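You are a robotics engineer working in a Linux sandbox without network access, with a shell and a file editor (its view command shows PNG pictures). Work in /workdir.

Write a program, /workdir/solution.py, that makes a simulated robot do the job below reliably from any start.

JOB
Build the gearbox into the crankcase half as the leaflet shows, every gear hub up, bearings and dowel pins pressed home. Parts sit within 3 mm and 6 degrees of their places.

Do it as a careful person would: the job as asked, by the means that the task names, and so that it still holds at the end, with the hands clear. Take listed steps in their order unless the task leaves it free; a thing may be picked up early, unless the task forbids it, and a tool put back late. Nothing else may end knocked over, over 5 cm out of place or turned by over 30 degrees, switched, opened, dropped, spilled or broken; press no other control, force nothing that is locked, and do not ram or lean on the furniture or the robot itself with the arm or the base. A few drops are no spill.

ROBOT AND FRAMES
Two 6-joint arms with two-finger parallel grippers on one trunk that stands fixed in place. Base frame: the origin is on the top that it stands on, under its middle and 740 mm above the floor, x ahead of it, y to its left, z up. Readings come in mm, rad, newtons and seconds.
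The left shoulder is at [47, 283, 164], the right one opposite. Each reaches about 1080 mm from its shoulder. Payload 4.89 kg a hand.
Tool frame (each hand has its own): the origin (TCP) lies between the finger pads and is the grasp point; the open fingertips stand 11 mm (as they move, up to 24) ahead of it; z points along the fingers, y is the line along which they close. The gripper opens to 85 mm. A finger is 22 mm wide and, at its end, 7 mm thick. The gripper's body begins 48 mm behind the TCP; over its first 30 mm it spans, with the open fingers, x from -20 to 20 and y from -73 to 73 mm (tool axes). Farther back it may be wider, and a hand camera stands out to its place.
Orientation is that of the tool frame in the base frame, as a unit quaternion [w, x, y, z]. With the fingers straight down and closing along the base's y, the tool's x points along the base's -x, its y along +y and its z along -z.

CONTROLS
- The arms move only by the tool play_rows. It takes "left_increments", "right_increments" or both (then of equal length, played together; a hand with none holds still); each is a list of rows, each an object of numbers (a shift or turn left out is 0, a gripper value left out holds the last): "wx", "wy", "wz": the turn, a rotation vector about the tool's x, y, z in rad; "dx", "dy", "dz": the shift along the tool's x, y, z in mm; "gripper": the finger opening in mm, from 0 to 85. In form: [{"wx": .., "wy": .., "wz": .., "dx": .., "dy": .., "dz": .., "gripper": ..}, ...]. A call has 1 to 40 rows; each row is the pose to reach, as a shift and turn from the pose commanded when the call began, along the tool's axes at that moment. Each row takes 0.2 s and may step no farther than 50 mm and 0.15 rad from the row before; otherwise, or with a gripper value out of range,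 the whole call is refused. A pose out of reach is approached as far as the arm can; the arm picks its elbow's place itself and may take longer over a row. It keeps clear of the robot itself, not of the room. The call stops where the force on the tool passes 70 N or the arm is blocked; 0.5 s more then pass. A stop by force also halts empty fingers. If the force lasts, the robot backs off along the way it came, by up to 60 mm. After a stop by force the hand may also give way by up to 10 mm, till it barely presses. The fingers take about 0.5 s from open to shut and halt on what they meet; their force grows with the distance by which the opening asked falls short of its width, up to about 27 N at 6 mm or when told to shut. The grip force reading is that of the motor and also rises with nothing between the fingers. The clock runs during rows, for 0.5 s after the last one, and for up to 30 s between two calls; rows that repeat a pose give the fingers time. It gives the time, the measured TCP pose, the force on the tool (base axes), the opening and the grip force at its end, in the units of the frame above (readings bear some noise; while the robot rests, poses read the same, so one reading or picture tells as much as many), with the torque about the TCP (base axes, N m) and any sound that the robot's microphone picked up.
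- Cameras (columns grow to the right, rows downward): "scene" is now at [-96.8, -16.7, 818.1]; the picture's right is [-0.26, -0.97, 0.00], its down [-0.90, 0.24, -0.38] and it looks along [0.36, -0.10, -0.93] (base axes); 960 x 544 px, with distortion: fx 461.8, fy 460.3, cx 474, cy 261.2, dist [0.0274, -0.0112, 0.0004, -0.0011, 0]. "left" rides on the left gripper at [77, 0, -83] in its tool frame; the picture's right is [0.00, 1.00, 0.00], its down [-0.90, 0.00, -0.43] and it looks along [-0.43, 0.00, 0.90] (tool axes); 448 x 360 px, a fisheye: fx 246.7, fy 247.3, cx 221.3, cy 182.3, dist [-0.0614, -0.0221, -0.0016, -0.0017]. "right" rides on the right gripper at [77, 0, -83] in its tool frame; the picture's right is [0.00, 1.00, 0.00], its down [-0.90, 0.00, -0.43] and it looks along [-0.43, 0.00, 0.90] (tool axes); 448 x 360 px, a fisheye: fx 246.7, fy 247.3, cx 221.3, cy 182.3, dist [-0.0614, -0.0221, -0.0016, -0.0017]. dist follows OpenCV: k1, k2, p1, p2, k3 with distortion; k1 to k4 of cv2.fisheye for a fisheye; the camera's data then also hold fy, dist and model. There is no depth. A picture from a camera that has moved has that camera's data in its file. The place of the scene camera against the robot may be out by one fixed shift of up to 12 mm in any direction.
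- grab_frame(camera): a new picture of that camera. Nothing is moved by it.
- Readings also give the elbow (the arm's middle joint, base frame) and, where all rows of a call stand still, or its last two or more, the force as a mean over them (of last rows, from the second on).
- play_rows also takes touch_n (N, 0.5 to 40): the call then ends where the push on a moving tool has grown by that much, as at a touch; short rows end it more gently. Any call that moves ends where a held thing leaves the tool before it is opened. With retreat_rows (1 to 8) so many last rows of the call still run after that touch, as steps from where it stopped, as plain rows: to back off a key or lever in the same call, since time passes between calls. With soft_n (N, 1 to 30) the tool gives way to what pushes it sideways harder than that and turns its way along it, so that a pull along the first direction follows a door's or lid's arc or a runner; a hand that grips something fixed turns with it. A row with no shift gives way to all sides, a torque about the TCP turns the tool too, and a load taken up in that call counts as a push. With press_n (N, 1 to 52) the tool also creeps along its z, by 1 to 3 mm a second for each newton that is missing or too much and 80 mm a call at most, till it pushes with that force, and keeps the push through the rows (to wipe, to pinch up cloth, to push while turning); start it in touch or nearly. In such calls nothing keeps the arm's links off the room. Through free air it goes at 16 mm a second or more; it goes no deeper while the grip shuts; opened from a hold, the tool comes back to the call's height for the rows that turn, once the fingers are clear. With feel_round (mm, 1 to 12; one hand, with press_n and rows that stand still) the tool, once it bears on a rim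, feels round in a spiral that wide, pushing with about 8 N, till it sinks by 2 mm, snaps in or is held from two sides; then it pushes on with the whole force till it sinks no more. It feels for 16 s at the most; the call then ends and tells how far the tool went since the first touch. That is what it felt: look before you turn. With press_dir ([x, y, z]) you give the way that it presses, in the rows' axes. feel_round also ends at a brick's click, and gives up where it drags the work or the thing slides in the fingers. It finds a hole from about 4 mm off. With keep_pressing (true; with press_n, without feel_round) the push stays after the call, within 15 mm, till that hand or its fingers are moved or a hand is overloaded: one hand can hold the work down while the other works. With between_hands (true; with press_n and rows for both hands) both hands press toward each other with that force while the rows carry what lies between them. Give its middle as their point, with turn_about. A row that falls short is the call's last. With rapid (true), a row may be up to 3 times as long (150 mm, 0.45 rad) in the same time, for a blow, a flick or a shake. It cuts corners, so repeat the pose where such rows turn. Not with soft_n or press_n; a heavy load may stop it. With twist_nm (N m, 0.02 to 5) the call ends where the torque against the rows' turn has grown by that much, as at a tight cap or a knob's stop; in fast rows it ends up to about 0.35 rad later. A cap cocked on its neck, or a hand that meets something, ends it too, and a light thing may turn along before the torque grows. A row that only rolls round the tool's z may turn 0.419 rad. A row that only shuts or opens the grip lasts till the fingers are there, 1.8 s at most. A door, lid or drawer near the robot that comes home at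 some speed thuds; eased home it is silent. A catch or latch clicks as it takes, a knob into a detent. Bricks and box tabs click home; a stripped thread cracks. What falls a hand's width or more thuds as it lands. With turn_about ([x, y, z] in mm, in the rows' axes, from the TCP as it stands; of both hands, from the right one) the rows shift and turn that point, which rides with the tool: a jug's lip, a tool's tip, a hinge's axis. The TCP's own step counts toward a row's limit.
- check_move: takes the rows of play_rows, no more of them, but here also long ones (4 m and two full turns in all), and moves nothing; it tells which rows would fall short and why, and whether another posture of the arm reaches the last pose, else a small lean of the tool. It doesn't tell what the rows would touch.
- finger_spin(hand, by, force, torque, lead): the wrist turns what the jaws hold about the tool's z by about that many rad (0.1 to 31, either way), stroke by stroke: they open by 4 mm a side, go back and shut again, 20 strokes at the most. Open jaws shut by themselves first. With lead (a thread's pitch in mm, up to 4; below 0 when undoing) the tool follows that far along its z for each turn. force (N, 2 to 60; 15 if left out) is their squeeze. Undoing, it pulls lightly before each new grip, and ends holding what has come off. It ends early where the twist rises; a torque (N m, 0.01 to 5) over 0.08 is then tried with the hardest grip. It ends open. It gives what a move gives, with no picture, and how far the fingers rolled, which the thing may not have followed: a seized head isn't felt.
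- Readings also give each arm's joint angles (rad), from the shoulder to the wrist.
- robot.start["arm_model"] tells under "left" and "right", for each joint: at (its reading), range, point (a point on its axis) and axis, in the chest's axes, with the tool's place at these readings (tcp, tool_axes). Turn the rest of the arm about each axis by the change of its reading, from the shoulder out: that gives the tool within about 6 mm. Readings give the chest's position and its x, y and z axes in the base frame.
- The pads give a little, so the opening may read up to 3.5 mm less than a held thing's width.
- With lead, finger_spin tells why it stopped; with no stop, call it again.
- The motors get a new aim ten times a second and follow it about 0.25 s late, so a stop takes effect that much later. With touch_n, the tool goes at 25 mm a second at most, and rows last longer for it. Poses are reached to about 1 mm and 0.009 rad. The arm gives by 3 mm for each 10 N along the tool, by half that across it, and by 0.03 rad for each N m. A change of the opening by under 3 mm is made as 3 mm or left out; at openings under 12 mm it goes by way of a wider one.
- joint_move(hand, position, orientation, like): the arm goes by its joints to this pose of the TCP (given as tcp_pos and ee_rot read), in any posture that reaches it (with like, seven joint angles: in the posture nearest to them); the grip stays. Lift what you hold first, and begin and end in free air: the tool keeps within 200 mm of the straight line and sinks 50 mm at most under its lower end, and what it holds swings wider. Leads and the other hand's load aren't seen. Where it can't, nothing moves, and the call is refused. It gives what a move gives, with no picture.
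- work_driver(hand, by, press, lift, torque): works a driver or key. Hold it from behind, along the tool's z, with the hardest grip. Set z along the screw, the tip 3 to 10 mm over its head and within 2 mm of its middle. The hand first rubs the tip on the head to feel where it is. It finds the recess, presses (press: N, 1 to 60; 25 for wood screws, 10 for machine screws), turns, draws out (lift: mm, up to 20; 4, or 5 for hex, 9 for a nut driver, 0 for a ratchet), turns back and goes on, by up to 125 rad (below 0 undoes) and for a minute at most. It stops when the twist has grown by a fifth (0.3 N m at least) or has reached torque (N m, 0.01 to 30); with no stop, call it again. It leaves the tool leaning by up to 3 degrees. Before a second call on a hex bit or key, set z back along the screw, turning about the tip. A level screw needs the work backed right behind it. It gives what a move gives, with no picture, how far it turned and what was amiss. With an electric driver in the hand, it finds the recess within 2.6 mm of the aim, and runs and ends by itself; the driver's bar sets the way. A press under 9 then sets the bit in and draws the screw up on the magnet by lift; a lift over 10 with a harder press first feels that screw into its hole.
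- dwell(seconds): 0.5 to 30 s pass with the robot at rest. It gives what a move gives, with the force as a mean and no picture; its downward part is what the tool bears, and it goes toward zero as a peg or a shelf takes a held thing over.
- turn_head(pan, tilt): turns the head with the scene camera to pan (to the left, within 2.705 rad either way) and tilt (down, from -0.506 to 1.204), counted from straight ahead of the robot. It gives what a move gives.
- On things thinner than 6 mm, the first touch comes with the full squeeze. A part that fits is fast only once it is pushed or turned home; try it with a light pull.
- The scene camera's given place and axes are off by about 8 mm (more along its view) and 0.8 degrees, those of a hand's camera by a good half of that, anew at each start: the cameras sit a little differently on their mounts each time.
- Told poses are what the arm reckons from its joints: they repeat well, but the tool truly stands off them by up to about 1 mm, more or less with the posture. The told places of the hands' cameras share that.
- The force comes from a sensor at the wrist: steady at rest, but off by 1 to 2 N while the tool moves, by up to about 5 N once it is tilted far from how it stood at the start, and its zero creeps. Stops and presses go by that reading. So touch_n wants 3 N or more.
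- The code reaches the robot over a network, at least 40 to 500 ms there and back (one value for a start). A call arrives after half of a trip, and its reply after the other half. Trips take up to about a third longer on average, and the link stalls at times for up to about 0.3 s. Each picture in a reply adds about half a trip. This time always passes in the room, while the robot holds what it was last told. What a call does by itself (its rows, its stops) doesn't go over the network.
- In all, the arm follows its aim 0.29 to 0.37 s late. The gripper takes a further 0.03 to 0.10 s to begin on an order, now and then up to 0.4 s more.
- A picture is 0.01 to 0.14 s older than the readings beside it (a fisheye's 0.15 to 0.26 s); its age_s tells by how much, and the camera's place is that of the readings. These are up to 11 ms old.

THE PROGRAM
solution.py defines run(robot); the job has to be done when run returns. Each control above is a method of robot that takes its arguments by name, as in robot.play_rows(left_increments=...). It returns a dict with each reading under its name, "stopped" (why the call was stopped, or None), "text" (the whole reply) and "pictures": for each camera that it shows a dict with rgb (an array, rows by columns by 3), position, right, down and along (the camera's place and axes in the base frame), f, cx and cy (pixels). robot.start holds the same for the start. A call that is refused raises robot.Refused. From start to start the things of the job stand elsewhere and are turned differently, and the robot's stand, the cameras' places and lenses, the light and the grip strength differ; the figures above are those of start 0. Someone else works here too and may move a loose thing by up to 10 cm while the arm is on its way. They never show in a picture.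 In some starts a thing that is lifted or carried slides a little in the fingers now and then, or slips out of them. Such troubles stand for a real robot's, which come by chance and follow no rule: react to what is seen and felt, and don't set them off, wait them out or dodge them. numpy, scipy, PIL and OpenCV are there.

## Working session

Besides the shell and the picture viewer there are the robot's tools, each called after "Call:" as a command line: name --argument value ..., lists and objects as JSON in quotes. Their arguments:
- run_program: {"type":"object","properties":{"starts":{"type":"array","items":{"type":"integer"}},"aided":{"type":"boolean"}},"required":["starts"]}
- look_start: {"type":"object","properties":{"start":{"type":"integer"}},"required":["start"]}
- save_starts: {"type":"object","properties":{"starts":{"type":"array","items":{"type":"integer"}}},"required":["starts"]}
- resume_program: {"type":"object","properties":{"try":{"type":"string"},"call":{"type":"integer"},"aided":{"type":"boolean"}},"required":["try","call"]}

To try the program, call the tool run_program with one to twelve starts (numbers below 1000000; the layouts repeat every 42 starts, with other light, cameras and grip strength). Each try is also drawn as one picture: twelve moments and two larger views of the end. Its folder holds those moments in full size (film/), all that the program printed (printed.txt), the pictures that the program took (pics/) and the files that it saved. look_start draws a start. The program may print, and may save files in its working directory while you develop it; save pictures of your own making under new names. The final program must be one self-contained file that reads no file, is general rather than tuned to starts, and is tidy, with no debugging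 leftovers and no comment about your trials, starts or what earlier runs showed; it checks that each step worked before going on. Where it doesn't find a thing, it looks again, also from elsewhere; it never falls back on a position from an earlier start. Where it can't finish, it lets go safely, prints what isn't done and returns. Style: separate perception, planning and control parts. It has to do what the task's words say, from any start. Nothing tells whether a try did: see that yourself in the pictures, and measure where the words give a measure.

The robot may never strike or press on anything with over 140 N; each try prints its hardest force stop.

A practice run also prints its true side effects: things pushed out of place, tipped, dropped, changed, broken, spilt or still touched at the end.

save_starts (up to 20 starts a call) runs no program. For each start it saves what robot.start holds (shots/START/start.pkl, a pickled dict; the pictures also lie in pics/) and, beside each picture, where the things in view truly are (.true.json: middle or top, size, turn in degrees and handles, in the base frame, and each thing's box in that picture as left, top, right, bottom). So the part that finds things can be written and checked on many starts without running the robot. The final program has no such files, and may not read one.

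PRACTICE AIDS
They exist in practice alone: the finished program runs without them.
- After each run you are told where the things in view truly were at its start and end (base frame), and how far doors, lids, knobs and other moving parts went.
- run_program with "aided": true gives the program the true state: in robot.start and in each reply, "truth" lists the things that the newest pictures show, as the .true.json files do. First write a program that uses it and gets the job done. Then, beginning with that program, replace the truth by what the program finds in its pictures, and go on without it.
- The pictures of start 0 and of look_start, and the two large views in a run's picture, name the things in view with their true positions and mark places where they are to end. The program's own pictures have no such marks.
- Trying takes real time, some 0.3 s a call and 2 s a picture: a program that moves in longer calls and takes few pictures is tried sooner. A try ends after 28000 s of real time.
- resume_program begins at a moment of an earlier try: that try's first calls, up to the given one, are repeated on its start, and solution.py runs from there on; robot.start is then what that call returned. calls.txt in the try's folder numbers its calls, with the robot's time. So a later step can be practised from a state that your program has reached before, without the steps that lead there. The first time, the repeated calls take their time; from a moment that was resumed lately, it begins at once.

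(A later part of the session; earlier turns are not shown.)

```bash
cd /workdir && cat src/f_plan.py
```

```text
# ======================================================================================
# Planning
# ======================================================================================

LOOK_LIFTS = (75.0, 32.0)       # heights over a grasp from which the hand looks at the part
DETOUR = 9.0                    # the cost of putting a part down and taking it again
POSTURE_WEIGHTS = np.array([400, 1, 1, 250, 250, 110.0])    # mm of travel that each unit counts as
FOLDED = np.array([0.0, 80.0, 670.0, 0.0, np.pi / 2, 0.0])      # the hand drawn up and in, clear of all else
SLANTS = (0.0, 12.0, 24.0)      # a leaning hand comes straight down, or else from so far behind its grasp
TABLE_GAP = 1.2                 # between the fingertips and the table where a lying part is taken
DOWEL_BITE = 6.5                # so much of a dowel's end lies between the pads at the least


@dataclass
class Move:
    """A part taken by one hand and brought somewhere."""
    hand: str
    grasp: Pose         # the tool where it takes the part
    held: Part          # the part in the tool's frame
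    goal: Pose          # the part where it is let go
    cost: float
    fits: bool = True   # into the crankcase, or else onto the table
    slant: float = 0.0  # of the way to the grasp and back

    def spent(self, failed):
        """Whether this very move has failed before, or two that came from the same side with the same hand."""
        alike = [move for move in failed if move.hand == self.hand and norm(move.grasp.p - self.grasp.p) < 12
                 and move.grasp.R[:, 2] @ self.grasp.R[:, 2] > np.cos(8 * DEG)]
        return len(alike) > 1 or any(move.grasp.R[:, 0] @ self.grasp.R[:, 0] > np.cos(15 * DEG) for move in alike)


def opening_for(part):
    return part.kind.grip + (18 if part.lying else 10)


def hover(tools, lift, slant=0.0):
    """Tool poses raised by lift; on the first part of that way a leaning hand draws back by slant."""
    lift, ahead = np.asarray(lift, float)[..., None], tools.R[..., 2] * [1, 1, 0]
    back = np.interp(lift, (4, LOOK_LIFTS[-1]), (0, slant)) * ahead / np.maximum(norm(ahead), 0.1)[..., None]
    places = tools.p + lift * UP - back
    return Pose(places, np.broadcast_to(tools.R, places.shape + (3,)))


def grasp_poses(part, turns, tilts):
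    """Tool poses that take a part between level pads, the hand leaning by tilts about the closing line."""
    kind = part.kind
    R = rot(2, turns) @ rot(1, tilts) @ DOWN
    slope, tip = np.sin(tilts), fingertip(kind.grip)
    if part.lying:
        # The pads reach as far past the axis as the table allows; leaning, they leave a dowel's far end free.
        spot = part.pose.apply([0, 0, 0.62 * kind.height if kind is DRUM else 0.5 * kind.height])
        depth = np.minimum((kind.radius - TABLE_GAP - 11 * np.abs(slope)) / np.cos(tilts), 11.0)
        half = 3.5 + (kind.height / 2 - 3.5) * np.abs(np.cos(turns - part.yaw))
        ahead = np.maximum(DOWEL_BITE - half - depth / (np.abs(slope) + 1e-9), 0) * (kind is DOWEL)
        spot = spot + R[..., 2] * [1, 1, 0] * (ahead / (np.abs(slope) + 1e-9))[..., None]
        return Pose(spot + R[..., 2] * (depth - tip)[..., None], R)
    shift = np.clip(slope * 24, -6, 6)      # the pads' low corner is brought toward the part's axis
    rise = kind.grip_z + np.abs(slope) * 11 - slope * shift
    end = part.pose.p + rise[..., None] * UP + R[..., 0] * shift[..., None]
    return Pose(end - tip * R[..., 2], R)


def held_as(part, tool):
    """A part in the tool's frame once the jaws have shut on it.

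    They centre it and turn a lying part straight, unless they take it by its ends. Round parts count as
    turned with the hand, and a dowel's foot is the end that points away from the hand.
    """
    kind, pose = part.kind, tool.inverse() @ part.pose
    middle, R, axis = pose.apply(kind.height / 2 * UP), pose.R, pose.R[:, 2]
    if not kind.jaws and abs(axis[1]) < 0.8:
        if part.lying:
            axis = np.sign(axis[0]) * np.array([tool.R[2, 2], 0, -tool.R[2, 0]]) * np.sign(tool.R[2, 2])
        if kind is DOWEL and axis[2] > 1e-6:
            axis = -axis
        R = rot(1, np.arctan2(axis[0], axis[2]))
    return Part(kind, Pose(middle * [1, 0, 1] - kind.height / 2 * R[:, 2], R))


def shortfall(gap, wanted):
    return np.maximum(wanted - gap, 0)


def tightness(arm, things, wanted=8):
    """The cost of a pose that leaves the arm and the hand these gaps."""
    return 0.3 * shortfall(arm, 15) + 2 * shortfall(arm, 0) + 0.8 * shortfall(things, wanted)


def least_cost(goals):
    return min((cost for found in goals.values() for cost, _ in found), default=0.0)


def travel_between(start, goal):
    return norm((goal - start) * POSTURE_WEIGHTS)


def straight(postures):
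    """The legs of a route that goes straight from posture to posture."""
    return [np.linspace(start, end, 40) for start, end in zip(postures, postures[1:])]


class Planner:
    """Chooses hands, grasps, postures and routes in a room."""

    def __init__(self, room):
        self.room = room
        self.hands = []         # those whose cameras are calibrated
        self.shunned = []       # (hand, posture) where an arm was blocked
        self.random = np.random.default_rng(0)
        self.parked = {hand: self.parking_places(hand) for hand in HANDS}

    # ---- postures

    def parking_places(self, hand):
        """The folded arm, swung as far to either side as it can go."""
        places = [FOLDED]
        for swings in (np.arange(-0.5, -2.6, -0.5), (0.5, 1.0)):
            postures = [np.r_[swing, FOLDED[1:]] for swing in swings]
            places += takewhile(lambda posture: self.room.arm_gap(hand, posture[None])[0] > 0, postures)
        return places

    def column_gaps(self, hand, tools, lifts, width, skip=None, slant=0.0):
        """Room to spare for the arm and for the hand, [lift, tool], as tools rise."""
        raised = hover(tools, np.reshape(lifts, (-1, 1)), slant)
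        postures = posture_of(hand, raised)
        arm = self.room.arm_gap(hand, postures)
        things = np.full(arm.shape, -99.0)
        free = arm > -10
        if free.any():
            balls = Body(hand, postures[free]).balls(1)
            beside = [self.room.arms_gap(hand, balls, idle) for idle in self.parked[other(hand)]]
            arm[free] = np.minimum(arm[free], np.max(beside, axis=0))
            things[free] = self.room.hand_gap(raised[free], width, skip=skip)
        return arm, things

    def idle_postures(self, hand, tools, now, start=None):
        """Where the other arm may stand while this hand passes these poses, the handiest first.

        Given the posture that the hand starts from, the straight way there is kept clear too, if that can be.
        """
        postures = np.array([posture_of(hand, tool) for tool in tools])
        balls = Body(hand, postures).balls(1)
        way = Body(hand, np.linspace(postures[0] if start is None else start, postures[0], 8)).balls(1)
        gap = lambda idle: min(self.room.arms_gap(hand, balls, idle).min(),
                               20 + 0.3 * self.room.arms_gap(hand, way, idle).min() if start is not None else np.inf)
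        choices = sorted(self.parked[other(hand)], key=lambda idle: 5 * abs(idle[0] - now[0]) - min(gap(idle), 60))
        return [now] * bool(gap(now) >= min(max(map(gap, choices)) - 1, 30)) + choices[:3]

    def way_up(self, hand, tool, width, held):
        """The lift and the slant by which the tool gets free, as far as the arm can follow."""
        wanted = self.room.safe_height(tool.p) - lowest(hand_and_load(tool, width, held))
        ways = []
        for slant in SLANTS:
            tools = hover(tool, np.linspace(0, max(wanted, 0), 16), slant)
            arm, foot = self.room.arm_gap(hand, posture_of(hand, tools)), foot_gap(hand_and_load(tools, width))
            free = (arm > min(arm[0] - 5, -12)) & (foot > min(foot[0] - 1, 0))
            ways.append((tools.p[np.cumprod(free).sum() - 1, 2] - tool.p[2], slant))
        return max(ways, key=lambda way: way[0] - 0.01 * way[1])

    # ---- grasps and places

    def grasp_gaps(self, hand, part, tools, slant=0.0):
        """Room to spare for the arm and for the open hand on their way down to these poses round a part."""
        lifts = (0.0, 6.0, 18.0, 52.0) + LOOK_LIFTS
        arm, things = self.column_gaps(hand, tools, lifts, opening_for(part) + 2, part, slant)
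        return arm.min(0), np.minimum(things[0] + 6 * (things[0] > 0), things[1:].min(0))

    def grasps(self, hand, part, tilts, skews=(0,), slant=0.0):
        """The ways to take a part, cheapest first, as (cost, tilt, tool). Skewed jaws turn a lying part straight."""
        turns = np.r_[skews, np.add(skews, 180)] * DEG if part.lying else TURNS
        turns, tilts = (a.ravel() for a in np.meshgrid(turns, np.array(tilts) * DEG))
        tools = grasp_poses(part, part.yaw + turns, tilts)
        arm, things = self.grasp_gaps(hand, part, tools, slant)
        askew = 15 * np.abs(wrap(turns, np.pi / 2)) * part.lying + 4 * (np.abs(wrap(turns, np.pi)) > 0.01)
        cost = tightness(arm, things) + askew * (part.lying or bool(part.kind.jaws)) + 0.1 * slant
        return [(cost[i], tilts[i], tools[i]) for i in np.argsort(cost) if arm[i] > -8 and things[i] > 0.5]

    def fittings(self, hand, step, held):
        """The ways to fit a held part, cheapest first, as (cost, pose of the part where it is let go)."""
        kind = step.kind
        seats = self.room.seat(step, turn=[0.0] if kind.jaws else TURNS)
        tools = seats @ held.pose.inverse()
        travel = step.entry - step.seat
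        lifts = np.r_[np.linspace(0, travel, 9), travel + 14, SHAFT_TOP + 12 - step.seat]
        arm, things = np.min([self.column_gaps(hand, tools, lifts, kind.grip + spare) for spare in (0, 8)], axis=0)
        things = np.minimum.accumulate(things[::-1])[::-1]
        level = np.argmax(things > 1.0, axis=0)
        each = np.arange(len(level))
        drop, things, arm = lifts[level], things[level, each], arm.min(0)
        cost = tightness(arm, things, 5) + 0.4 * drop
        allowed = {"gear": min(35, max(travel - 30, 0)), "dowel": 4.3}.get(kind.family, 0)
        return [(cost[i], seats[i].moved(drop[i] * UP)) for i in np.argsort(cost)
                if arm[i] > -8 and things[i] > 1.0 and drop[i] <= allowed]

    def standings(self, hand, part, held):
        """A way to stand a lying part up on the table, to be taken again from above, as (cost, pose of the part)."""
        for spot in self.open_spots(part)[:4]:
            for goal in self.set_downs(hand, part, held, level_pose(0, 0), spot):
                return [(DETOUR, goal)]
        return []

    def direct_moves(self, part, step, goals):
        """Moves that fit the part or stand it up, cheapest first. The goals of each hold are kept for further calls."""
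        moves = []
        best_tilt = (50 if part.kind is DOWEL else 45) * part.lying
        for hand in self.hands:
            for cost, tilt, tool in self.grasps(hand, part, (-55, -45, -35, 35, 45, 55) if part.lying else (0,)):
                held = held_as(part, tool)
                if held.pose.R[2, 2] > -0.5:
                    continue
                for fits in (True, False)[:1 + part.lying]:
                    hold = (hand, fits, *held.pose.R.round(2).ravel() + 0.0)
                    if hold not in goals:
                        goals[hold] = self.fittings(hand, step, held)[:1] if fits else self.standings(hand, part, held)
                    moves += [Move(hand, tool, held, goal, cost + more + 0.2 * abs(abs(tilt) / DEG - best_tilt), fits)
                              for more, goal in goals[hold]]
        return sorted(moves, key=lambda move: move.cost)

    def open_spots(self, part):
        """Free places on the table for a part, the handiest first."""
        room = self.room
        x, y = np.meshgrid(np.arange(-140, 200, 20.0), np.arange(-420, 460, 20.0))
        spots = room.case.apply(np.c_[x.ravel(), y.ravel(), np.zeros(x.size)])
        free = np.min([room.bare_round(spots, part), room.leaflet_distance(spots) - 30,
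                       norm(spots - room.case.apply([20, 0, 0])) - 120], axis=0)
        bases = np.array([norm(spots - at_height(SHOULDER_AT @ flip, 0)) for flip in (np.eye(3), MIRROR)])
        cost = (shortfall(free - part.span, 55) + 0.5 * shortfall(bases.min(0), 330) + shortfall(norm(spots), 190)
                + 0.03 * norm(spots - part.middle))
        chosen = []
        for i in np.argsort(cost):
            if free[i] - part.span > 15 and all(norm(spots[i] - spot) > 70 for spot in chosen):
                chosen.append(spots[i])
        return chosen[:8]

    def set_downs(self, hand, part, held, resting, spot):
        """Poses in which a held part can be put on a spot, the same way up as in a resting pose; roomiest first."""
        turned = rot(2, TURNS)
        offset = resting.p - at_height(Part(part.kind, resting).middle, 0)
        goals = Pose(spot + turned @ offset, turned @ resting.R)
        arm, things = self.grasp_gaps(hand, part, goals @ held.pose.inverse())
        return [goals[i] for i in np.argsort(-np.minimum(arm, 40)) if arm[i] > 2 and things[i] > 3]

    def shifting_move(self, part, step, goals, failed):
        """The cheapest move that brings an awkward part to a spot from where it is handy to fit, if there is one."""
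        skews = (-30, -20, -10, 0, 10, 20, 30, 80, 90, 100) if part.kind is DOWEL else (0,)
        grasps = sorted(((cost + 0.3 * abs(tilt) / DEG, hand, tool, slant) for hand in self.hands for slant in SLANTS
                         for cost, tilt, tool in self.grasps(hand, part, range(-60, 61, 10), skews, slant)),
                        key=lambda grasp: grasp[0])
        spots, verdicts, tried = self.open_spots(part), {}, list(failed)

        def handy(number, goal):
            turn = round(Part(part.kind, goal).yaw / (20 * DEG)) if part.lying or part.kind.jaws else 0
            if (number, turn) not in verdicts:
                pose, part.pose = part.pose, goal
                moves = self.direct_moves(part, step, goals)
                part.pose = pose
                verdicts[number, turn] = bool(moves) and moves[0].cost < least_cost(goals) + DETOUR / 2
            return verdicts[number, turn]

        for cost, hand, tool, slant in grasps:
            held = held_as(part, tool)
            move = Move(hand, tool, held, None, cost + DETOUR, False, slant)
            if len(tried) < 30 and not move.spent(tried):
                tried.append(move)
                for number, spot in enumerate(spots):
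                    for goal in self.set_downs(hand, part, held, tool @ held.pose, spot):
                        if handy(number, goal):
                            return replace(move, goal=goal)
        return None

    def best_move(self, part, step, failed):
        """The best move with this part for a step, given those that have failed; None if there is none."""
        goals = {}
        moves = [move for move in self.direct_moves(part, step, goals) if not move.spent(failed)]
        if part.lying and sum(move.fits for move in failed) > 1:       # slanted holds have had their chances
            moves = [move for move in moves if not move.fits] or moves
        if not moves or moves[0].cost > least_cost(goals) + DETOUR:
            shift = self.shifting_move(part, step, goals, failed)
            if shift and (not moves or moves[0].cost > least_cost(goals) + shift.cost):
                return shift
        return moves[0] if moves else None

    def presses(self, step, width, hand, now):
        """Hands and upright tool poses with the fingertips on top of a fitted part; those near this pose come first."""
        top = self.room.seat(step, step.top + fingertip(width)).p
        tools = Pose(np.array([top] * len(TURNS)), rot(2, TURNS + (now @ Pose(0 * UP, DOWN)).yaw) @ DOWN)
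        found = []
        for each in self.hands:
            arm, things = self.column_gaps(each, tools, (1.5, 15.0, 40.0), width)
            arm, things = arm.min(0), things.min(0)
            cost = tightness(arm, things, 4) + 3 * np.abs(wrap(TURNS)) + 5 * (TURNS > 0) + 20 * (each != hand)
            found += [(cost[i], each, tools[i]) for i in np.flatnonzero((arm > -8) & (things > 0.5))]
        return [choice[1:] for choice in sorted(found, key=lambda choice: choice[0])]

    # ---- views

    def views(self, hand, target, distances, tilts):
        """Tool poses from which the hand's camera looks down at a point."""
        turns, tilts, distances = (a.ravel() for a in np.meshgrid(TURNS, np.array(tilts) * DEG, distances))
        R = rot(2, turns) @ rot(1, tilts) @ DOWN
        along = R @ CAMERA_IN_TOOL.R[:, 2]
        tools = Pose(target - along * distances[:, None] - R @ CAMERA_IN_TOOL.p, R)
        arm, things = self.column_gaps(hand, tools, (0.0,), 85.0)
        high = lowest(hand_and_load(tools, 85.0)) > TRAVEL_FLOOR
        return [tools[i] for i in np.flatnonzero((arm[0] > 2) & (things[0] > 22) & high & (along[:, 2] < -0.65))]

    def views_of_table(self, target, postures):
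        """Hands and tool poses with a free line of sight to a spot on the table, the best first."""
        found = []
        for hand in self.hands:
            for tool in self.views(hand, target, np.array([235.0, 320.0]), range(-60, 61, 15)):
                eye, posture = (tool @ CAMERA_IN_TOOL).p, posture_of(hand, tool)
                sight = (np.linspace(eye, target, 9)[2:-1], np.full(6, 12.0))
                fixed = min(capsule_gap(sight, list(MAST) + Body(hand, posture).links[:5]),
                            self.room.arms_gap(hand, sight, None), box_distance(sight[0], *MAST_PLATE).min() - 12,
                            self.room.leaflet_distance(sight[0]).min() - 12)
                cost = (shortfall(fixed, 30) * 8 + norm(eye - target) + norm(eye[:2] - target[:2])
                        + 0.05 * travel_between(postures[hand], posture))
                found.append((cost, hand, tool))
        return [choice[1:] for choice in sorted(found, key=lambda choice: choice[0])]

    def views_round(self, hand, target, count):
        """Views of a point with the fingers as upright as may be, spread over the wrist's range."""
        for tilts, distances in (((0,), (205, 250)), ((-15, 0, 15), (205, 250)), (range(-60, 61, 15), (230, 300))):
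            tools = self.views(hand, target, np.array(distances, float), tilts)
            turns = np.array([posture_of(hand, tool)[5] for tool in tools])
            if len(tools) >= count and np.ptp(turns) > 2.5:
                break
        if not tools:
            return []
        spread = min(np.ptp(turns), 2 * np.pi * (count - 1) / count)
        wanted = (turns.min() + turns.max()) / 2 + np.linspace(-spread / 2, spread / 2, count)
        heights = np.array([tool.p[2] for tool in tools])
        return [tools[np.argmin(np.abs(turns - turn) + 0.002 * (-1) ** k * heights)] for k, turn in enumerate(wanted)]

    # ---- routes

    def free_space(self, hand, ends, idle, width, held, floor):
        """A test of which postures are free on a way between two ends. Raises NoWay if the goal is not."""
        def gaps(postures):
            tools = Body(hand, postures).tool
            arm = np.min([self.room.arm_gap(hand, postures, idle)]
                         + [travel_between(postures, bad) - 50 for each, bad in self.shunned if each == hand], axis=0)
            return np.stack([arm, self.room.hand_gap(tools, width, held) - 12,
                             lowest(hand_and_load(tools, width, held)) - floor], -1)

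        def free(postures):
            # Close to an end the arm may be as tight as it is there.
            near = np.clip(1.5 - travel_between(postures[:, None], ends) / 100, 0, 1)
            return np.all(gaps(postures) + (near[..., None] * owed).max(1) >= 0, axis=-1)

        owed = np.clip(1.0 - gaps(ends), 0, 200)
        if owed[1, 0] > 13:
            raise NoWay(f"the {hand} arm has no room there")
        return free

    def carrying_route(self, hand, start, goal, idle, held):
        """A route on which a load stays low, over bare table, and rises only close to its goal; None if there is none."""
        room, width = self.room, held.kind.grip
        free = self.free_space(hand, np.array([start, goal]), idle, width, held, CARRY_FLOOR - 5)
        height = lambda tools: lowest(hand_and_load(tools, width, held))
        load = lambda tools: (tools.p + tools.R @ held.middle) * [1, 1, 0]
        risk = lambda spots, spread: np.exp(-np.maximum(room.bare_round(spots) - held.span, 0) / spread)
        first, last = Body(hand, start).tool, Body(hand, goal).tool
        if height(first) > TRAVEL_FLOOR or not any(each.kind is DRUM for each in [held, *room.loose, *room.built]):
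            return None

        # Gates are spots round the goal where the load may rise.
        rise = (height(last) - CARRY_FLOOR) * (height(last) > CARRY_FLOOR + 10)
        offsets = np.vstack([circle(distance, 18) for distance in range(40, 240, 15)]) if rise else np.zeros((1, 3))
        high = Pose(last.p + offsets, np.array([last.R] * len(offsets)))
        tops, gates = posture_of(hand, high), posture_of(hand, high.moved(-rise * UP))
        usable = np.flatnonzero(free(tops) & free(gates))
        spots = load(high)[usable]
        crossing = (risk(np.linspace(spots, load(last), 12), 20).mean(0) + 0.1) * norm(offsets[usable])

        # Curves lead from the start to each gate, bent to either side.
        shares = np.linspace(0, 1, 24)
        bends = np.array([(a * (1 - shares) + b * shares) * np.sin(np.pi * shares)
                          for a in range(-150, 151, 50) for b in range(-150, 151, 50)])[..., None]
        chords = (spots - load(first))[:, None, None]
        curves = load(first) + shares[:, None] * chords + bends * np.cross(UP, chords) / (norm(chords)[..., None] + 20)
        costs = ((risk(curves[:, :, 1:], 10) + 0.15) * norm(np.diff(curves, axis=2))).sum(2)
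        costs += (2 * crossing + 0.5 * rise * risk(spots, 25))[:, None]
        heights = np.interp(shares, (0, 0.2, 1), (height(first), CARRY_FLOOR, height(last) - rise))
        for _ in range(40 if len(usable) else 0):
            gate, bend = np.unravel_index(np.argmin(costs), costs.shape)
            tools = Body(hand, np.linspace(start, gates[usable[gate]], len(shares))).tool
            shifts = curves[gate, bend] - load(tools) + (heights - height(tools))[:, None] * UP
            low = posture_of(hand, tools.moved(shifts))
            ending = straight([low[-1], tops[usable[gate]], goal]) if rise else []
            bad = ~free(low) | (np.abs(np.diff(joints_of(low), axis=0, append=joints_of(low[-1:]))).max(1) > 0.5)
            if bad.any():
                costs += 100 * (norm(curves[:, :, 1:-1, None] - curves[gate, bend, bad]) < 20).any((2, 3))
                costs[gate, bend] = np.inf
            elif all(free(leg[::2]).all() for leg in ending):
                return [low] + ending
            else:
                costs[gate] = np.inf
        return None

    def route(self, hand, start, goal, idle, width, held=None):
        """The legs of a way from start to goal, each a close row of postures. Raises NoWay if there is none."""
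        legs = held and self.carrying_route(hand, start, goal, idle, held)
        if legs:
            return legs
        ends = np.array([start, goal])
        free = self.free_space(hand, ends, idle, width, held, TRAVEL_FLOOR)
        passable = lambda a, b: free(np.linspace(a, b, int(travel_between(a, b) / 10) + 2)).all()
        if passable(start, goal):
            return straight(ends)
        for wildness in (0.0, 1.0, 2.0):
            nodes = self.waypoints(start, goal, wildness, held is not None)
            nodes = np.vstack([ends, nodes[free(nodes)]])
            lengths = travel_between(nodes[:, None], nodes) + 40
            sound = set()
            for _ in range(250):
                before = dijkstra(lengths, indices=1, return_predecessors=True)[1]
                if before[0] < 0:
                    break
                path = [0]
                while path[-1] != 1:
                    path.append(before[path[-1]])
                for edge in set(zip(path, path[1:])) - sound:
                    if passable(*nodes[list(edge)]):
                        sound.add(edge)
                    else:
                        lengths[edge] = lengths[edge[::-1]] = 0
                if sound.issuperset(zip(path, path[1:])):
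                    return straight(nodes[path])
        raise NoWay(f"the {hand} arm has no way there")

    def waypoints(self, start, goal, wildness, holding):
        """Postures to go by: above and beside the straight way, and scattered more widely if asked."""
        nodes = []
        for share, turned in ((0, 0), (0, 1), (0.5, 0.5), (1, 0), (1, 1)):
            base = start + (goal - start) * [share, share, share, turned, turned, turned]
            nodes += [base + [0, out, up, 0, 0, 0] for out in (-120, 0, 120) for up in (0, 50, 120, 220, 350)]
        nodes = np.array(nodes)
        spread = wildness * np.array([0.3, 90, 60, 0.1 if holding else 0.25, 0.1 if holding else 0.25, 0.5])
        return np.vstack([nodes, nodes + self.random.normal(size=nodes.shape) * spread]) if wildness else nodes
```

```bash
cd /workdir && cat src/b_robot.py src/c_picture.py
```

```text
# ======================================================================================
# Models: the robot and the room
# ======================================================================================

SHOULDER_AT = np.array([60.0, 420.0, 164.0])    # the left arm; the right one is its mirror image
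MIRROR = np.diag([1.0, -1.0, 1.0])
UPPER_ARM, FOREARM, SIDE_OFFSET, WRIST, HAND_LENGTH = 425.0, 392.0, 134.0, 100.0, 242.0
JOINT_LOW = np.array([-2.917, -1.608, 0.3, -1.102, 0.37, -2.934])      # short of the stops and of stretched postures
JOINT_HIGH = np.array([2.917, 1.905, 2.757, 4.715, 2.77, 2.934])
CAMERA_IN_TOOL = Pose(np.array([77.0, 0.0, -83.0]),
                      np.array([[0, 1, 0], [-0.9026, 0, -0.4305], [-0.4305, 0, 0.9026]]).T)
MAST = (((0, 0, 0), (0, 0, 8), 50), ((-5, 0, 100), (-165, 0, 850), 20), ((-120, 0, 830), (-120, 0, 850), 70))
MAST_PLATE = ((-110, -27, 45), (62, 27, 102))
LEAFLET_HALF, LEAFLET_SLOPE = 210.0, 1.98     # half its width, and how steeply its sheet rises from its foot
ARM_GAP, MAST_GAP, ROOM_GAP = 25.0, 14.0, 20.0      # what an arm keeps from either arm, the mast and the furniture
TRAVEL_FLOOR = 72.0                           # hands travel above the tallest loose part, wherever it may stand
CARRY_FLOOR = 32.0                            # loads are carried lower, so that they do not fall far if they slip


def other(hand):
    return HANDS[1 - HANDS.index(hand)]


def fingertip(width):
    """How far the fingertips stand ahead of the TCP at this opening."""
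    return np.sqrt(57.5 ** 2 - (width / 2 - 5.7) ** 2) - 33


def posture_of(hand, pose):
    """The arm's posture for a tool pose: (swing, wrist out, wrist up, pitch, wrist turn, tool turn)."""
    p, R = (pose.p @ MIRROR, MIRROR @ pose.R @ MIRROR) if hand == "right" else (pose.p, pose.R)
    d = p - HAND_LENGTH * R[..., 2] - SHOULDER_AT
    out = np.sqrt(np.maximum(d[..., 0] ** 2 + d[..., 1] ** 2 - SIDE_OFFSET ** 2, 0.0))
    swing = wrap(-np.arctan2(d[..., 1], d[..., 0]) - np.arctan2(SIDE_OFFSET, out))
    rest = rot(2, swing) @ R @ DOWN
    pitch = np.arctan2(rest[..., 0, 2], rest[..., 2, 2])
    posture = np.stack([swing, out - WRIST * np.cos(pitch), d[..., 2] + WRIST * np.sin(pitch), pitch,
                        np.arccos(np.clip(rest[..., 1, 2], -1, 1)),
                        np.arctan2(rest[..., 1, 0], rest[..., 1, 1])], -1)
    return np.where((out > 0)[..., None], posture, [0, 0, 0, 0, 0, 0])


def joints_of(posture):
    swing, out, up, pitch, wrist, tool = np.moveaxis(posture, -1, 0)
    bend = (out ** 2 + up ** 2 - UPPER_ARM ** 2 - FOREARM ** 2) / (2 * UPPER_ARM * FOREARM)
    elbow = np.arccos(np.clip(bend, -1, 1))
    lift = np.arctan2(out, up) - np.arctan2(FOREARM * np.sin(elbow), UPPER_ARM + FOREARM * np.cos(elbow))
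    return np.stack([swing, lift, elbow, lift + elbow - pitch, wrist, tool], -1)


def reach_gap(posture):
    """Ample where the joints are within their ranges; else below zero, the more so the farther out they are."""
    joints = joints_of(posture)
    spare = np.minimum(joints - JOINT_LOW, JOINT_HIGH - joints).min(-1)
    return np.where(spare > 0, 99.0, 200 * spare - 20)


class Body:
    """An arm in one or many postures: its tool's pose and its links as capsules."""

    def __init__(self, hand, posture):
        swing, lift, elbow, _, wrist, tool = np.moveaxis(joints_of(posture), -1, 0)
        pitch, turn = posture[..., 3], rot(2, -swing)
        flip = MIRROR if hand == "right" else np.eye(3)
        side = turn[..., 1] @ flip
        along = lambda a: (np.sin(a)[..., None] * turn[..., 0] + np.cos(a)[..., None] * UP) @ flip
        upper, fore, link = along(lift), along(lift + elbow), along(pitch + np.pi / 2)
        R = flip @ turn @ rot(1, pitch) @ rot(0, wrist - np.pi / 2) @ rot(2, tool) @ DOWN @ flip
        base = SHOULDER_AT @ flip + 0 * side
        joint = base + UPPER_ARM * upper - 7 * side
        first = joint + FOREARM * fore
        second = first - 127 * side
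        third = second + WRIST * link
        self.tool = Pose(third + HAND_LENGTH * R[..., 2], R)
        at = lambda *point: self.tool.p + R @ np.array(point, float)
        self.links = [
            (base - 160 * UP, base + 20 * UP, 60), (base - 38 * side, base - 158 * side, 60),
            (base - 138 * side, base - 138 * side + 400 * upper, 50), (joint - 20 * side, joint - 140 * side, 55),
            (joint + 10 * fore, joint + 390 * fore, 38), (first + 20 * side, first - 120 * side, 40),
            (second - 10 * link, second + 110 * link, 40), (at(0, 0, -262), at(0, 0, -100), 39),
            (at(45, 0, -105), at(85, 0, -98), 18), (at(-40, 0, -100), at(-40, 0, -105), 22),
            (at(0, -58, -80), at(0, 58, -80), 18), (at(0, -58, -42), at(0, 58, -42), 16),
            (at(0, -48, 0), at(0, 48, 0), 11)]

    def balls(self, first, last=13):
        """Some of the links as rows of balls: centres and radii."""
        counts = (3, 3, 9, 3, 11, 4, 4, 6, 3, 1, 5, 5, 5)
        centres, radii = [], []
        for (start, end, radius), count in list(zip(self.links, counts))[first:last]:
            centres += [start + share * (end - start) for share in np.linspace(0, 1, count)]
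            radii += [radius] * count
        return np.stack(centres, -2), np.array(radii, float)


def hand_balls(width):
    """The gripper in detail, as balls (x, y, z, radius) in the tool's frame."""
    half, tip, balls = width / 2, fingertip(width), []
    for side in (-1, 1):
        for x in (-10, -5, 0, 5, 10):
            balls += [(x, side * (half + out), tip - back, 1) for out, back in
                      ((1, 1), (6, 1), (12, 6), (1, 12), (12, 14), (12, 24), (1, 24), (1, 36))]
        for share in np.linspace(0, 1, 4):
            y, z = (half + 20) * (1 - share) + 60 * share, (tip - 44) * (1 - share) - 66 * share
            balls += [(x, side * y, z, 10) for x in (-9, 9)]
        balls += [(x, side * (half + 14), tip - 33, 7) for x in (-7, 7)]
        balls += [(0, side * 55, -50, 19)] * bool(width > 50)
    balls += [(x, y, -58, 10) for x in (-18, 0, 18) for y in (-28, -14, 0, 14, 28)]
    balls += [(0, 0, -100, 39), (0, 0, -140, 39), (85, 0, -98, 21), (58, 0, -105, 18), (0, 0, -200, 41),
              (-44, -9, -97, 15), (-44, 9, -97, 15), (-44, 0, -112, 19)]
    return np.array(balls, float)


def finger_balls(tool, width):
    """Balls that cover the fingers in the hand camera's picture: centres and radii."""
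    balls = hand_balls(width)
    balls = balls[balls[:, 2] > -70]
    balls[:, 1] += 3 * np.sign(balls[:, 1]) * (balls[:, 2] > -40)
    return tool.apply(balls[:, :3]), balls[:, 3] + 3


def mast_balls():
    """The mast and the arms' feet as balls that cover them in a picture: centres and radii."""
    balls = [(0, 0, z, 54) for z in (0, 25)] + [(x, 0, z, 34) for x in range(-100, 55, 15) for z in (70, 95)]
    balls += [(-5 - 160 * share, 0, 100 + 750 * share, 24) for share in np.linspace(0, 0.7, 24)]
    foot = [(0, 0, z, 68) for z in (60, 100, 140, 184)] + [(x, y, 10, 14) for x, y, _ in circle(64, 30)]
    foot += [(x, y, 26, 34) for x, y, _ in circle(42, 12)]
    balls += [(SHOULDER_AT[0] + x, side * SHOULDER_AT[1] + y, z, radius) for x, y, z, radius in foot for side in (-1, 1)]
    balls = np.array(balls, float)
    return balls[:, :3], balls[:, 3]


def part_balls(part):
    """A held part as balls; its pose is given in the tool's frame."""
    kind = part.kind
    ring = circle(kind.radius - 4, 12)
    points = np.vstack([ring + z * UP for z in np.arange(4, kind.height, 12)])
    if kind.jaws:
        points = np.vstack([points, [(x, y, 4) for x, y in ((20, 0), (35, 0), (52, 17), (52, -17))]])
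    return np.c_[part.pose.apply(points), np.full(len(points), 4.0)]


def hand_and_load(tool, width, held=None):
    """The gripper and what it holds as balls in the room: centres and radii."""
    balls = hand_balls(width) if held is None else np.vstack([hand_balls(width), part_balls(held)])
    return tool.p[..., None, :] + balls[:, :3] @ np.swapaxes(tool.R, -1, -2), balls[:, 3]


def lowest(balls):
    centres, radii = balls
    return (centres[..., 2] - radii).min(-1)


def capsule_gap(balls, capsules):
    """The least distance between balls and capsules; both may vary from posture to posture."""
    centres, radii = balls
    gap = np.inf
    for start, end, radius in capsules:
        start = np.asarray(start, float)[..., None, :]
        axis, offset = np.asarray(end, float)[..., None, :] - start, centres - start
        share = np.clip(np.sum(offset * axis, -1) / np.sum(axis * axis, -1), 0, 1)
        gap = np.minimum(gap, (norm(offset - share[..., None] * axis) - radii).min(-1) - radius)
    return gap


def foot_gap(balls):
    """How far balls are outside the bulge round either arm's foot, which the robot lets no hand enter."""
    centres, radii = balls
    out = np.hypot(centres[..., 0] - SHOULDER_AT[0], np.abs(centres[..., 1]) - SHOULDER_AT[1])
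    return (np.hypot(np.maximum(out - 50, 0), centres[..., 2] - 55) - radii).min(-1) - 51


def box_distance(points, low, high):
    outside = np.maximum(np.subtract(low, points), np.subtract(points, high))
    return norm(np.maximum(outside, 0)) + np.minimum(outside.max(-1), 0)


def prism_distance(sideways, above):
    return np.where((sideways > 0) & (above > 0), np.hypot(sideways, above), np.maximum(sideways, above))


class Room:
    """What stands round the robot. The furniture is fixed against the crankcase."""

    WALLS = (((440, -2000, -900), (900, 2000, 2000)),           # behind the table
             ((-2000, 775, -900), (900, 1200, 2000)),           # to the left
             ((-2000, 370, -900), (-340, 1200, 240)))           # tool cabinet
    FURNITURE = WALLS + (((-2000, 370, -900), (-620, 1200, 520)),   # tool box on the cabinet
                         ((-70, -1500, -50), (240, -470, 35)),      # parts of the neighbouring job
                         ((-70, -1500, -50), (240, -740, 110)),
                         ((215, -1500, -50), (440, -650, 280)))     # its leaflet
    OUTLINE = Grid((20, 0), 200, 1.0)

    def __init__(self, case):
        self.case = case
        self.leaflet_from_case = level_pose(215, -15)   # until it is found, it counts as wide and near
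        self.leaflet_half = 280.0
        self.loose = []                                 # parts on the table
        self.doubted = []                               # sightings that came to nothing
        self.built = []                                 # steps that are done
        inside = (self.OUTLINE.paint([(1, rim_outline())], 1)[0] > 0.5).astype(np.uint8)
        self.rim = (cv2.distanceTransform(1 - inside, cv2.DIST_L2, 0) - cv2.distanceTransform(inside, cv2.DIST_L2, 0))

    @property
    def leaflet(self):
        """The pose of the middle of the leaflet's foot."""
        return self.case @ self.leaflet_from_case

    def safe_height(self, point):
        """The height from which a hand over this point is free to go its way."""
        x, y, _ = self.case.inverse().apply(point)
        return SHAFT_TOP + 10 if -60 < x < 130 and abs(y) < 65 else TRAVEL_FLOOR + 3

    def seat(self, step, z=None, turn=0.0):
        """The pose of a step's part over its place, its foot at height z."""
        z = step.seat if z is None else z
        turn = np.asarray(turn, float)
        place = self.case.apply(at_height(step.place, z))
        return Pose(place + np.zeros(turn.shape + (3,)), rot(2, self.case.yaw + step.yaw + turn))

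    def table_grid(self, step):
        return Grid(self.case.apply([40, 150, 0]), (410, 640), step, 8.0)

    def on_table(self, points):
        """Which points are on the part of the table that belongs to this job."""
        x, y, _ = np.moveaxis(self.case.inverse().apply(points), -1, 0)
        return (x > -355) & (x < 425) & (y < 760) & ((y > -485) | (x < -70))

    def solids(self):
        """The crankcase and the leaflet as convex pieces, each given by its corners."""
        prism = lambda outline, top: np.vstack([np.c_[outline[:, :2], np.full(len(outline), z)] for z in (0, top)])
        pieces = [prism(rim_outline(-3), RIM_Z), prism(np.array([(-42, -110), (-42, 104), (70, 104), (70, -110)]), 16)]
        pieces += [prism(circle(radius, 12)[:, :2] + place, top) for place, radius, top in
                   ((THIN, 28, SHAFT_TOP), (THICK, 30, SHAFT_TOP), (RAIL, 9, RAIL_TOP), (SOCKET, 16, RAIL_TOP),
                    (DOWEL_HOLES[0], 10, 62), (DOWEL_HOLES[1], 10, 62))]
        tent = [(x, side * (self.leaflet_half + 6), z) for side in (-1, 1) for x, z in ((-8, 0), (134, 270), (200, 0))]
        return [self.case.apply(piece) for piece in pieces] + [self.leaflet.apply(tent)]

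    def columns(self, skip=None):
        posts = [(THIN, 7.5, SHOULDER), (THIN, 6, SHAFT_TOP), (THICK, 10, SHOULDER), (THICK, 8.5, SHAFT_TOP),
                 (RAIL, 5, RAIL_TOP), (SOCKET, 13, SOCKET_TOP)]
        posts += [(hole, 7, RIM_Z) for hole in BOLT_HOLES] + [(hole, 9.5, RIM_Z) for hole in DOWEL_HOLES]
        found = [(*self.case.apply(at_height(place, 0))[:2], radius, top) for place, radius, top in posts]
        for part in self.loose + [Part(step.kind, self.seat(step)) for step in self.built]:
            if part is not skip:
                found += part.columns()
        return np.array(found)

    def bare_round(self, points, skip=None):
        """How far the table is bare round points on it."""
        local = self.case.inverse().apply(points) * [1, 1, 0]
        gaps = [norm(points[..., :2] - (x, y)) - radius for x, y, radius, _ in self.columns(skip)]
        gaps += [norm(local[..., :2] - (x, y)) - radius for x, y, radius in RIM_CIRCLES]
        return np.min(gaps + [box_distance(local, *BASE_PLATE), self.leaflet_distance(points * [1, 1, 0])], axis=0)

    def leaflet_distance(self, points):
        x, y, z = np.moveaxis(self.leaflet.inverse().apply(points), -1, 0)
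        face = np.maximum(0.45 * z - 0.89 * x, z - 270)
        return prism_distance(np.abs(y) - self.leaflet_half, face)

    def furniture_gap(self, balls):
        centres, radii = balls
        local = self.case.inverse().apply(centres)
        gaps = [box_distance(local, low, high) for low, high in self.FURNITURE]
        gaps += [self.leaflet_distance(centres), centres[..., 2], box_distance(centres, *MAST_PLATE) + 8]
        return (np.min(gaps, axis=0) - radii).min(-1)

    def things_gap(self, balls, skip=None):
        """The least distance of balls from the table and what stands on it."""
        centres, radii = balls
        gaps = np.minimum(centres[..., 2], self.leaflet_distance(centres) - 4)
        low = centres[..., 2] - radii < SHAFT_TOP + 40
        if low.any():
            points = centres[low]
            local = self.case.inverse().apply(points)
            cells = np.clip(np.round(local[:, :2] - self.OUTLINE.origin), 0, len(self.rim) - 1).astype(int)
            wall = self.rim[cells[:, 1], cells[:, 0]]
            near = np.min([prism_distance(np.maximum(wall, -wall - RIM_WIDTH), points[:, 2] - RIM_Z),
                           prism_distance(wall, points[:, 2] - 26),
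                           box_distance(local, *BASE_PLATE),
                           box_distance(points, *MAST_PLATE) - 5], axis=0)
            least, most = points.min(0) - 60, points.max(0) + 60
            for x, y, radius, top in self.columns(skip):
                if least[0] < x + radius and x - radius < most[0] and least[1] < y + radius and y - radius < most[1]:
                    sideways = np.hypot(points[:, 0] - x, points[:, 1] - y) - radius
                    near = np.minimum(near, prism_distance(sideways, points[:, 2] - top))
            gaps[low] = np.minimum(gaps[low], near)
        return (gaps - radii).min(-1)

    def hand_gap(self, tool, width, held=None, skip=None):
        """The room to spare for the gripper and its load."""
        centres, radii = hand_and_load(tool, width, held)
        local = self.case.inverse().apply(centres)
        walls = [(box_distance(local, low, high) - radii).min(-1) - 10 for low, high in self.WALLS]
        return np.min([self.things_gap((centres, radii), skip), foot_gap(hand_and_load(tool, width)), *walls], axis=0)

    def arm_gap(self, hand, posture, idle=None):
        """The arm's room to spare from itself, the mast, the furniture and the other arm (given its posture)."""
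        body = Body(hand, posture)
        far, wrists = body.balls(5), body.balls(1, 7)
        gaps = [reach_gap(posture),
                capsule_gap(far, body.links[:3]) - ARM_GAP,
                capsule_gap(body.balls(4, 5), body.links[:2]) - ARM_GAP,
                capsule_gap(body.balls(8), body.links[4:5]) - ARM_GAP,
                capsule_gap(body.balls(1), MAST) - MAST_GAP,
                self.furniture_gap(wrists) - ROOM_GAP,
                self.furniture_gap(body.balls(7, 10)) - 4,
                self.things_gap(body.balls(2, 7)) - 15,
                self.arms_gap(hand, body.balls(1), idle)]
        return np.min(gaps, axis=0)

    @staticmethod
    def arms_gap(hand, balls, idle):
        links = Body(other(hand), np.array([0, 300, 300, 0, 1.5, 0.]) if idle is None else idle).links
        return capsule_gap(balls, links[:1] if idle is None else links) - ARM_GAP


# ======================================================================================
# Perception
# ======================================================================================

# From the logarithms of red, green and blue to brightness, greenness and warmth.
SHADES = np.array([[0.3, 0.5, 0.2], [-1.0, 2.0, -1.0], [1.0, 0.0, -1.0]], np.float32).T


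class Picture:
    """A picture with its camera: maps points of the room to pixels."""

    def __init__(self, data):
        self.rgb = np.asarray(data["rgb"], np.float32)
        self.focal = np.array([data["f"], data.get("fy", data["f"])], float)
        self.centre = np.array([data["cx"], data["cy"]], float)
        self.dist = np.array(data.get("dist", np.zeros(5)), float)
        self.fisheye = data.get("model") == "fisheye"
        u, _, v = np.linalg.svd(np.array([data["right"], data["down"], data["along"]], float).T)
        self.told = self.pose = Pose(np.array(data["position"], float), u @ v)
        self.shades = np.log(self.rgb + 12) @ SHADES
        self.usable = np.ones(self.rgb.shape[:2], np.uint8)
        if self.fisheye:
            rows, columns = np.indices(self.usable.shape)
            outer = np.hypot(columns - self.centre[0], rows - self.centre[1]) > 0.92 * self.centre[0]
            self.usable[outer & (blur(self.rgb.max(2), 1) < 9)] = 0
            self.usable = cv2.erode(self.usable, np.ones((9, 9), np.uint8))

    @cached_property
    def colours(self):
        return colour_maps(self)

    def correct(self, mount):
        """Allow for the camera's error on its mount: a shift and a turn in its own axes."""
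        self.pose = self.told @ Pose(mount[:3], from_rotvec(mount[3:]))
        return self

    def project(self, points):
        local = (np.asarray(points, float) - self.pose.p) @ self.pose.R
        x, y, z, k = local[..., 0], local[..., 1], local[..., 2], self.dist
        if self.fisheye:
            radius = np.hypot(x, y) + 1e-9
            angle = np.minimum(np.arctan2(radius, z), 1.35)
            a2 = angle ** 2
            scale = angle * (1 + a2 * (k[0] + a2 * (k[1] + a2 * (k[2] + a2 * k[3])))) / radius
            u, v = x * scale, y * scale
        else:
            z = np.maximum(z, np.hypot(x, y) / 1.6 + 1e-9)
            x, y = x / z, y / z
            r2 = x * x + y * y
            gain = 1 + r2 * (k[0] + r2 * (k[1] + r2 * k[4]))
            u = x * gain + 2 * k[2] * x * y + k[3] * (r2 + 2 * x * x)
            v = y * gain + k[2] * (r2 + 2 * y * y) + 2 * k[3] * x * y
        return np.stack([u, v], -1) * self.focal + self.centre

    def sample(self, image, points, how=cv2.INTER_LINEAR):
        """Values of an image of this picture's size at an (n, m, 3) array of points."""
        return cv2.remap(image, self.project(points).astype(np.float32), None, how)

    def pixel_size(self, points):
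        """About how many mm of a level face one pixel spans at these points."""
        rays = points - self.pose.p
        return norm(rays) ** 1.5 / np.sqrt(np.maximum(-rays[..., 2], 1)) / self.focal[0]

    def sees(self, points):
        return self.sample(self.usable, points, cv2.INTER_NEAREST) > 0

    def hide(self, centres, radii):
        """Mark what these balls cover as not to be used."""
        rays = centres - self.pose.p
        far = norm(rays)
        rays, spread = rays / far[:, None], np.arcsin(np.minimum(radii / far, 1))
        ahead = (np.arccos(rays @ self.pose.R[:, 2]) - spread < 1.1) & (radii < 0.9 * far)
        across = np.cross(rays, self.pose.R[:, 0] + 0.01)
        across /= norm(across)[:, None]
        rings = circle(1.0, 12)[:, :2] @ np.stack([across, np.cross(rays, across)], 1)
        rings = rays[:, None] * np.cos(spread)[:, None, None] + rings * np.sin(spread)[:, None, None]
        for ring in self.project(self.pose.p + 100 * rings[ahead]):
            cv2.fillConvexPoly(self.usable, cv2.convexHull(ring.astype(np.int32)), 0)

    def onto_level(self, points, z=0.0):
        """Where points appear on the level plane at height z."""
        eye = self.pose.p
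        rays = np.asarray(points, float) - eye
        return eye + rays * (z - eye[2]) / np.minimum(rays[..., 2:], -1.0)


def blur(image, sigma):
    return cv2.GaussianBlur(image, (0, 0), sigma)


def peak(scores):
    """The highest score of a map and its place, between cells."""
    row, column = np.unravel_index(np.argmax(scores), scores.shape)
    place = np.array([column, row], float)
    for axis, line in enumerate((scores[row, max(column - 1, 0):column + 2],
                                 scores[max(row - 1, 0):row + 2, column])):
        if len(line) == 3 and line[0] + line[2] < 2 * line[1]:
            place[axis] += 0.5 * (line[0] - line[2]) / (line[0] + line[2] - 2 * line[1])
    return float(scores[row, column]), place


def best_shift(picture, shapes, grid, reach):
    """The level shift, within reach, at which painted shapes of free colours explain most of a picture's edges.

    Returns the share that they explain, and the shift.
    """
    cells = int(reach / grid.step)
    points = grid.widened(cells).points()
    seen = picture.sees(points).astype(np.float32)
    pixel, broad = picture.pixel_size(points[len(points) // 2, 0]) / grid.step, 2.5 / grid.step
    shades = picture.sample(picture.shades, points) * seen[..., None]
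    shades = (shades - blur(shades, broad) / (blur(seen, broad)[..., None] + 1e-6)) * seen[..., None]
    masks = [blur(mask, 0.8 * pixel) for mask in grid.paint(shapes, max(label for label, _ in shapes))]
    masks = np.array([mask - blur(mask, broad) for mask in masks])
    inner = (slice(cells, -cells),) * 2
    flat = (masks * seen[inner]).reshape(len(masks), -1)
    unmix = np.linalg.inv(flat @ flat.T + 0.3 / grid.step ** 2 * np.eye(len(masks)))
    sums = np.array([[cv2.matchTemplate(shade, mask, cv2.TM_CCORR) for mask in masks] for shade in cv2.split(shades)])
    explained, place = peak(np.einsum("cixy,ij,cjxy->xy", sums, unmix, sums))
    return explained / (np.sum(shades[inner] ** 2) + 1e-6), at_height((place - cells) * grid.step, 0)


# ---- the crankcase

RIM_MATCH = 0.22    # the least score of a rim that is truly there


def rim_shapes(case):
    """The rim as seen from above: 1 its bright face, 2 the inside, 3 the bolt holes, 4 the dowel holes."""
    discs = lambda label, places, radius: [(label, circle(radius)[:, :2] + place) for place in places]
    shapes = ([(1, rim_outline()), (2, rim_outline(RIM_WIDTH))] + discs(1, BOLT_HOLES, 6.6) + discs(1, DOWEL_HOLES, 9.5)
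              + discs(3, BOLT_HOLES, 2.6) + discs(4, DOWEL_HOLES, 5.3))
    return [(label, outline @ case.R[:2, :2].T + case.p[:2]) for label, outline in shapes]


def find_rim(picture, middle, half, yaws, step):
    """How well the rim matches at best in one picture, and the crankcase's pose there."""
    ridges = lambda image: blur(image, 1.0 / step) - blur(image, 4.0 / step)
    grid = Grid(middle, np.add(half, 122), step, RIM_Z)
    points = grid.points()
    detail = ridges(np.log(picture.sample(picture.rgb.mean(2), points) + 8))
    detail = (np.tanh(detail / 0.06) * picture.sees(points)).astype(np.float32)
    best = (-1.0, None)
    for yaw in yaws:
        pattern = ridges(Grid((0, 0), 122, step).paint(rim_shapes(level_pose(0, 0, yaw)), 1)[0])
        score, place = peak(cv2.matchTemplate(detail, pattern / np.abs(pattern).sum(), cv2.TM_CCORR))
        if score > best[0]:
            best = (score, level_pose(*grid.place(*(place + len(pattern) // 2)), yaw))
    return best


def find_bosses(picture, case, reach):
    """The rim's bosses near where this pose of the crankcase puts them: their places in the case and their pixels."""
    places, pixels, shapes = [], [], rim_shapes(case)
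    for hole in BOLT_HOLES + DOWEL_HOLES:
        centre = case.apply(at_height(hole, RIM_Z))
        if picture.sees((centre + circle(7.0, 12))[None]).all():
            share, shift = best_shift(picture, shapes, Grid(centre, 11 if hole in DOWEL_HOLES else 9, 0.4, RIM_Z), reach)
            if share > 0.55 and np.abs(shift).max() < reach - 0.5:
                places.append(at_height(hole, RIM_Z))
                pixels.append(picture.project(centre + shift))
    return np.array(places), np.array(pixels)


def calibrate(pictures, case):
    """A hand camera's error on its mount and the crankcase's pose, from views of the rim all round."""
    rims = lambda mount: [find_rim(picture.correct(mount), case.p, 35, [case.yaw], 1.5) for picture in pictures]
    mount = max((np.r_[0, 0, depth, 0, 0, 0.0] for depth in range(-15, 16, 5)),
                key=lambda mount: sum(score for score, _ in rims(mount)))
    poses = [pose for _, pose in rims(mount)]
    for reach in (4.0, 2.5, 2.0):
        seen = [(picture, *find_bosses(picture.correct(mount), pose, reach)) for picture, pose in zip(pictures, poses)]
        seen = [view for view in seen if len(view[1]) >= 3]
        if len(seen) < 3:
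            raise Trouble("the crankcase's rim is not seen well enough")

        def errors(values):
            pose = level_pose(*values[6:])
            misses = [picture.correct(values[:6]).project(pose.apply(places)) - pixels
                      for picture, places, pixels in seen]
            return np.r_[np.concatenate(misses).ravel(), values[:3] / 10, values[3:6] / 0.015]

        fit = least_squares(errors, np.r_[mount, case.p[:2], case.yaw], loss="soft_l1", f_scale=0.5,
                            x_scale=[1, 1, 1, 0.005, 0.005, 0.005, 1, 1, 0.01])
        mount, case = fit.x[:6], level_pose(*fit.x[6:])
        poses = [case] * len(pictures)
    if np.median(np.abs(fit.fun)) > 0.7:
        raise Trouble("the views of the crankcase's rim disagree")
    return mount, case


def refit_case(picture, case):
    """The crankcase's pose as this one picture shows it, which takes out the arm's small errors."""
    places, pixels = find_bosses(picture, case, 3.0)
    if len(places) < 3:
        return case
    errors = lambda values: np.r_[(picture.project((case @ level_pose(*values)).apply(places)) - pixels).ravel(),
                                  values / [6, 6, 0.01, 4]]
    fit = least_squares(errors, np.zeros(4), loss="soft_l1", f_scale=0.4, x_scale=[1, 1, 0.01, 1])
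    return case @ level_pose(*fit.x)
```

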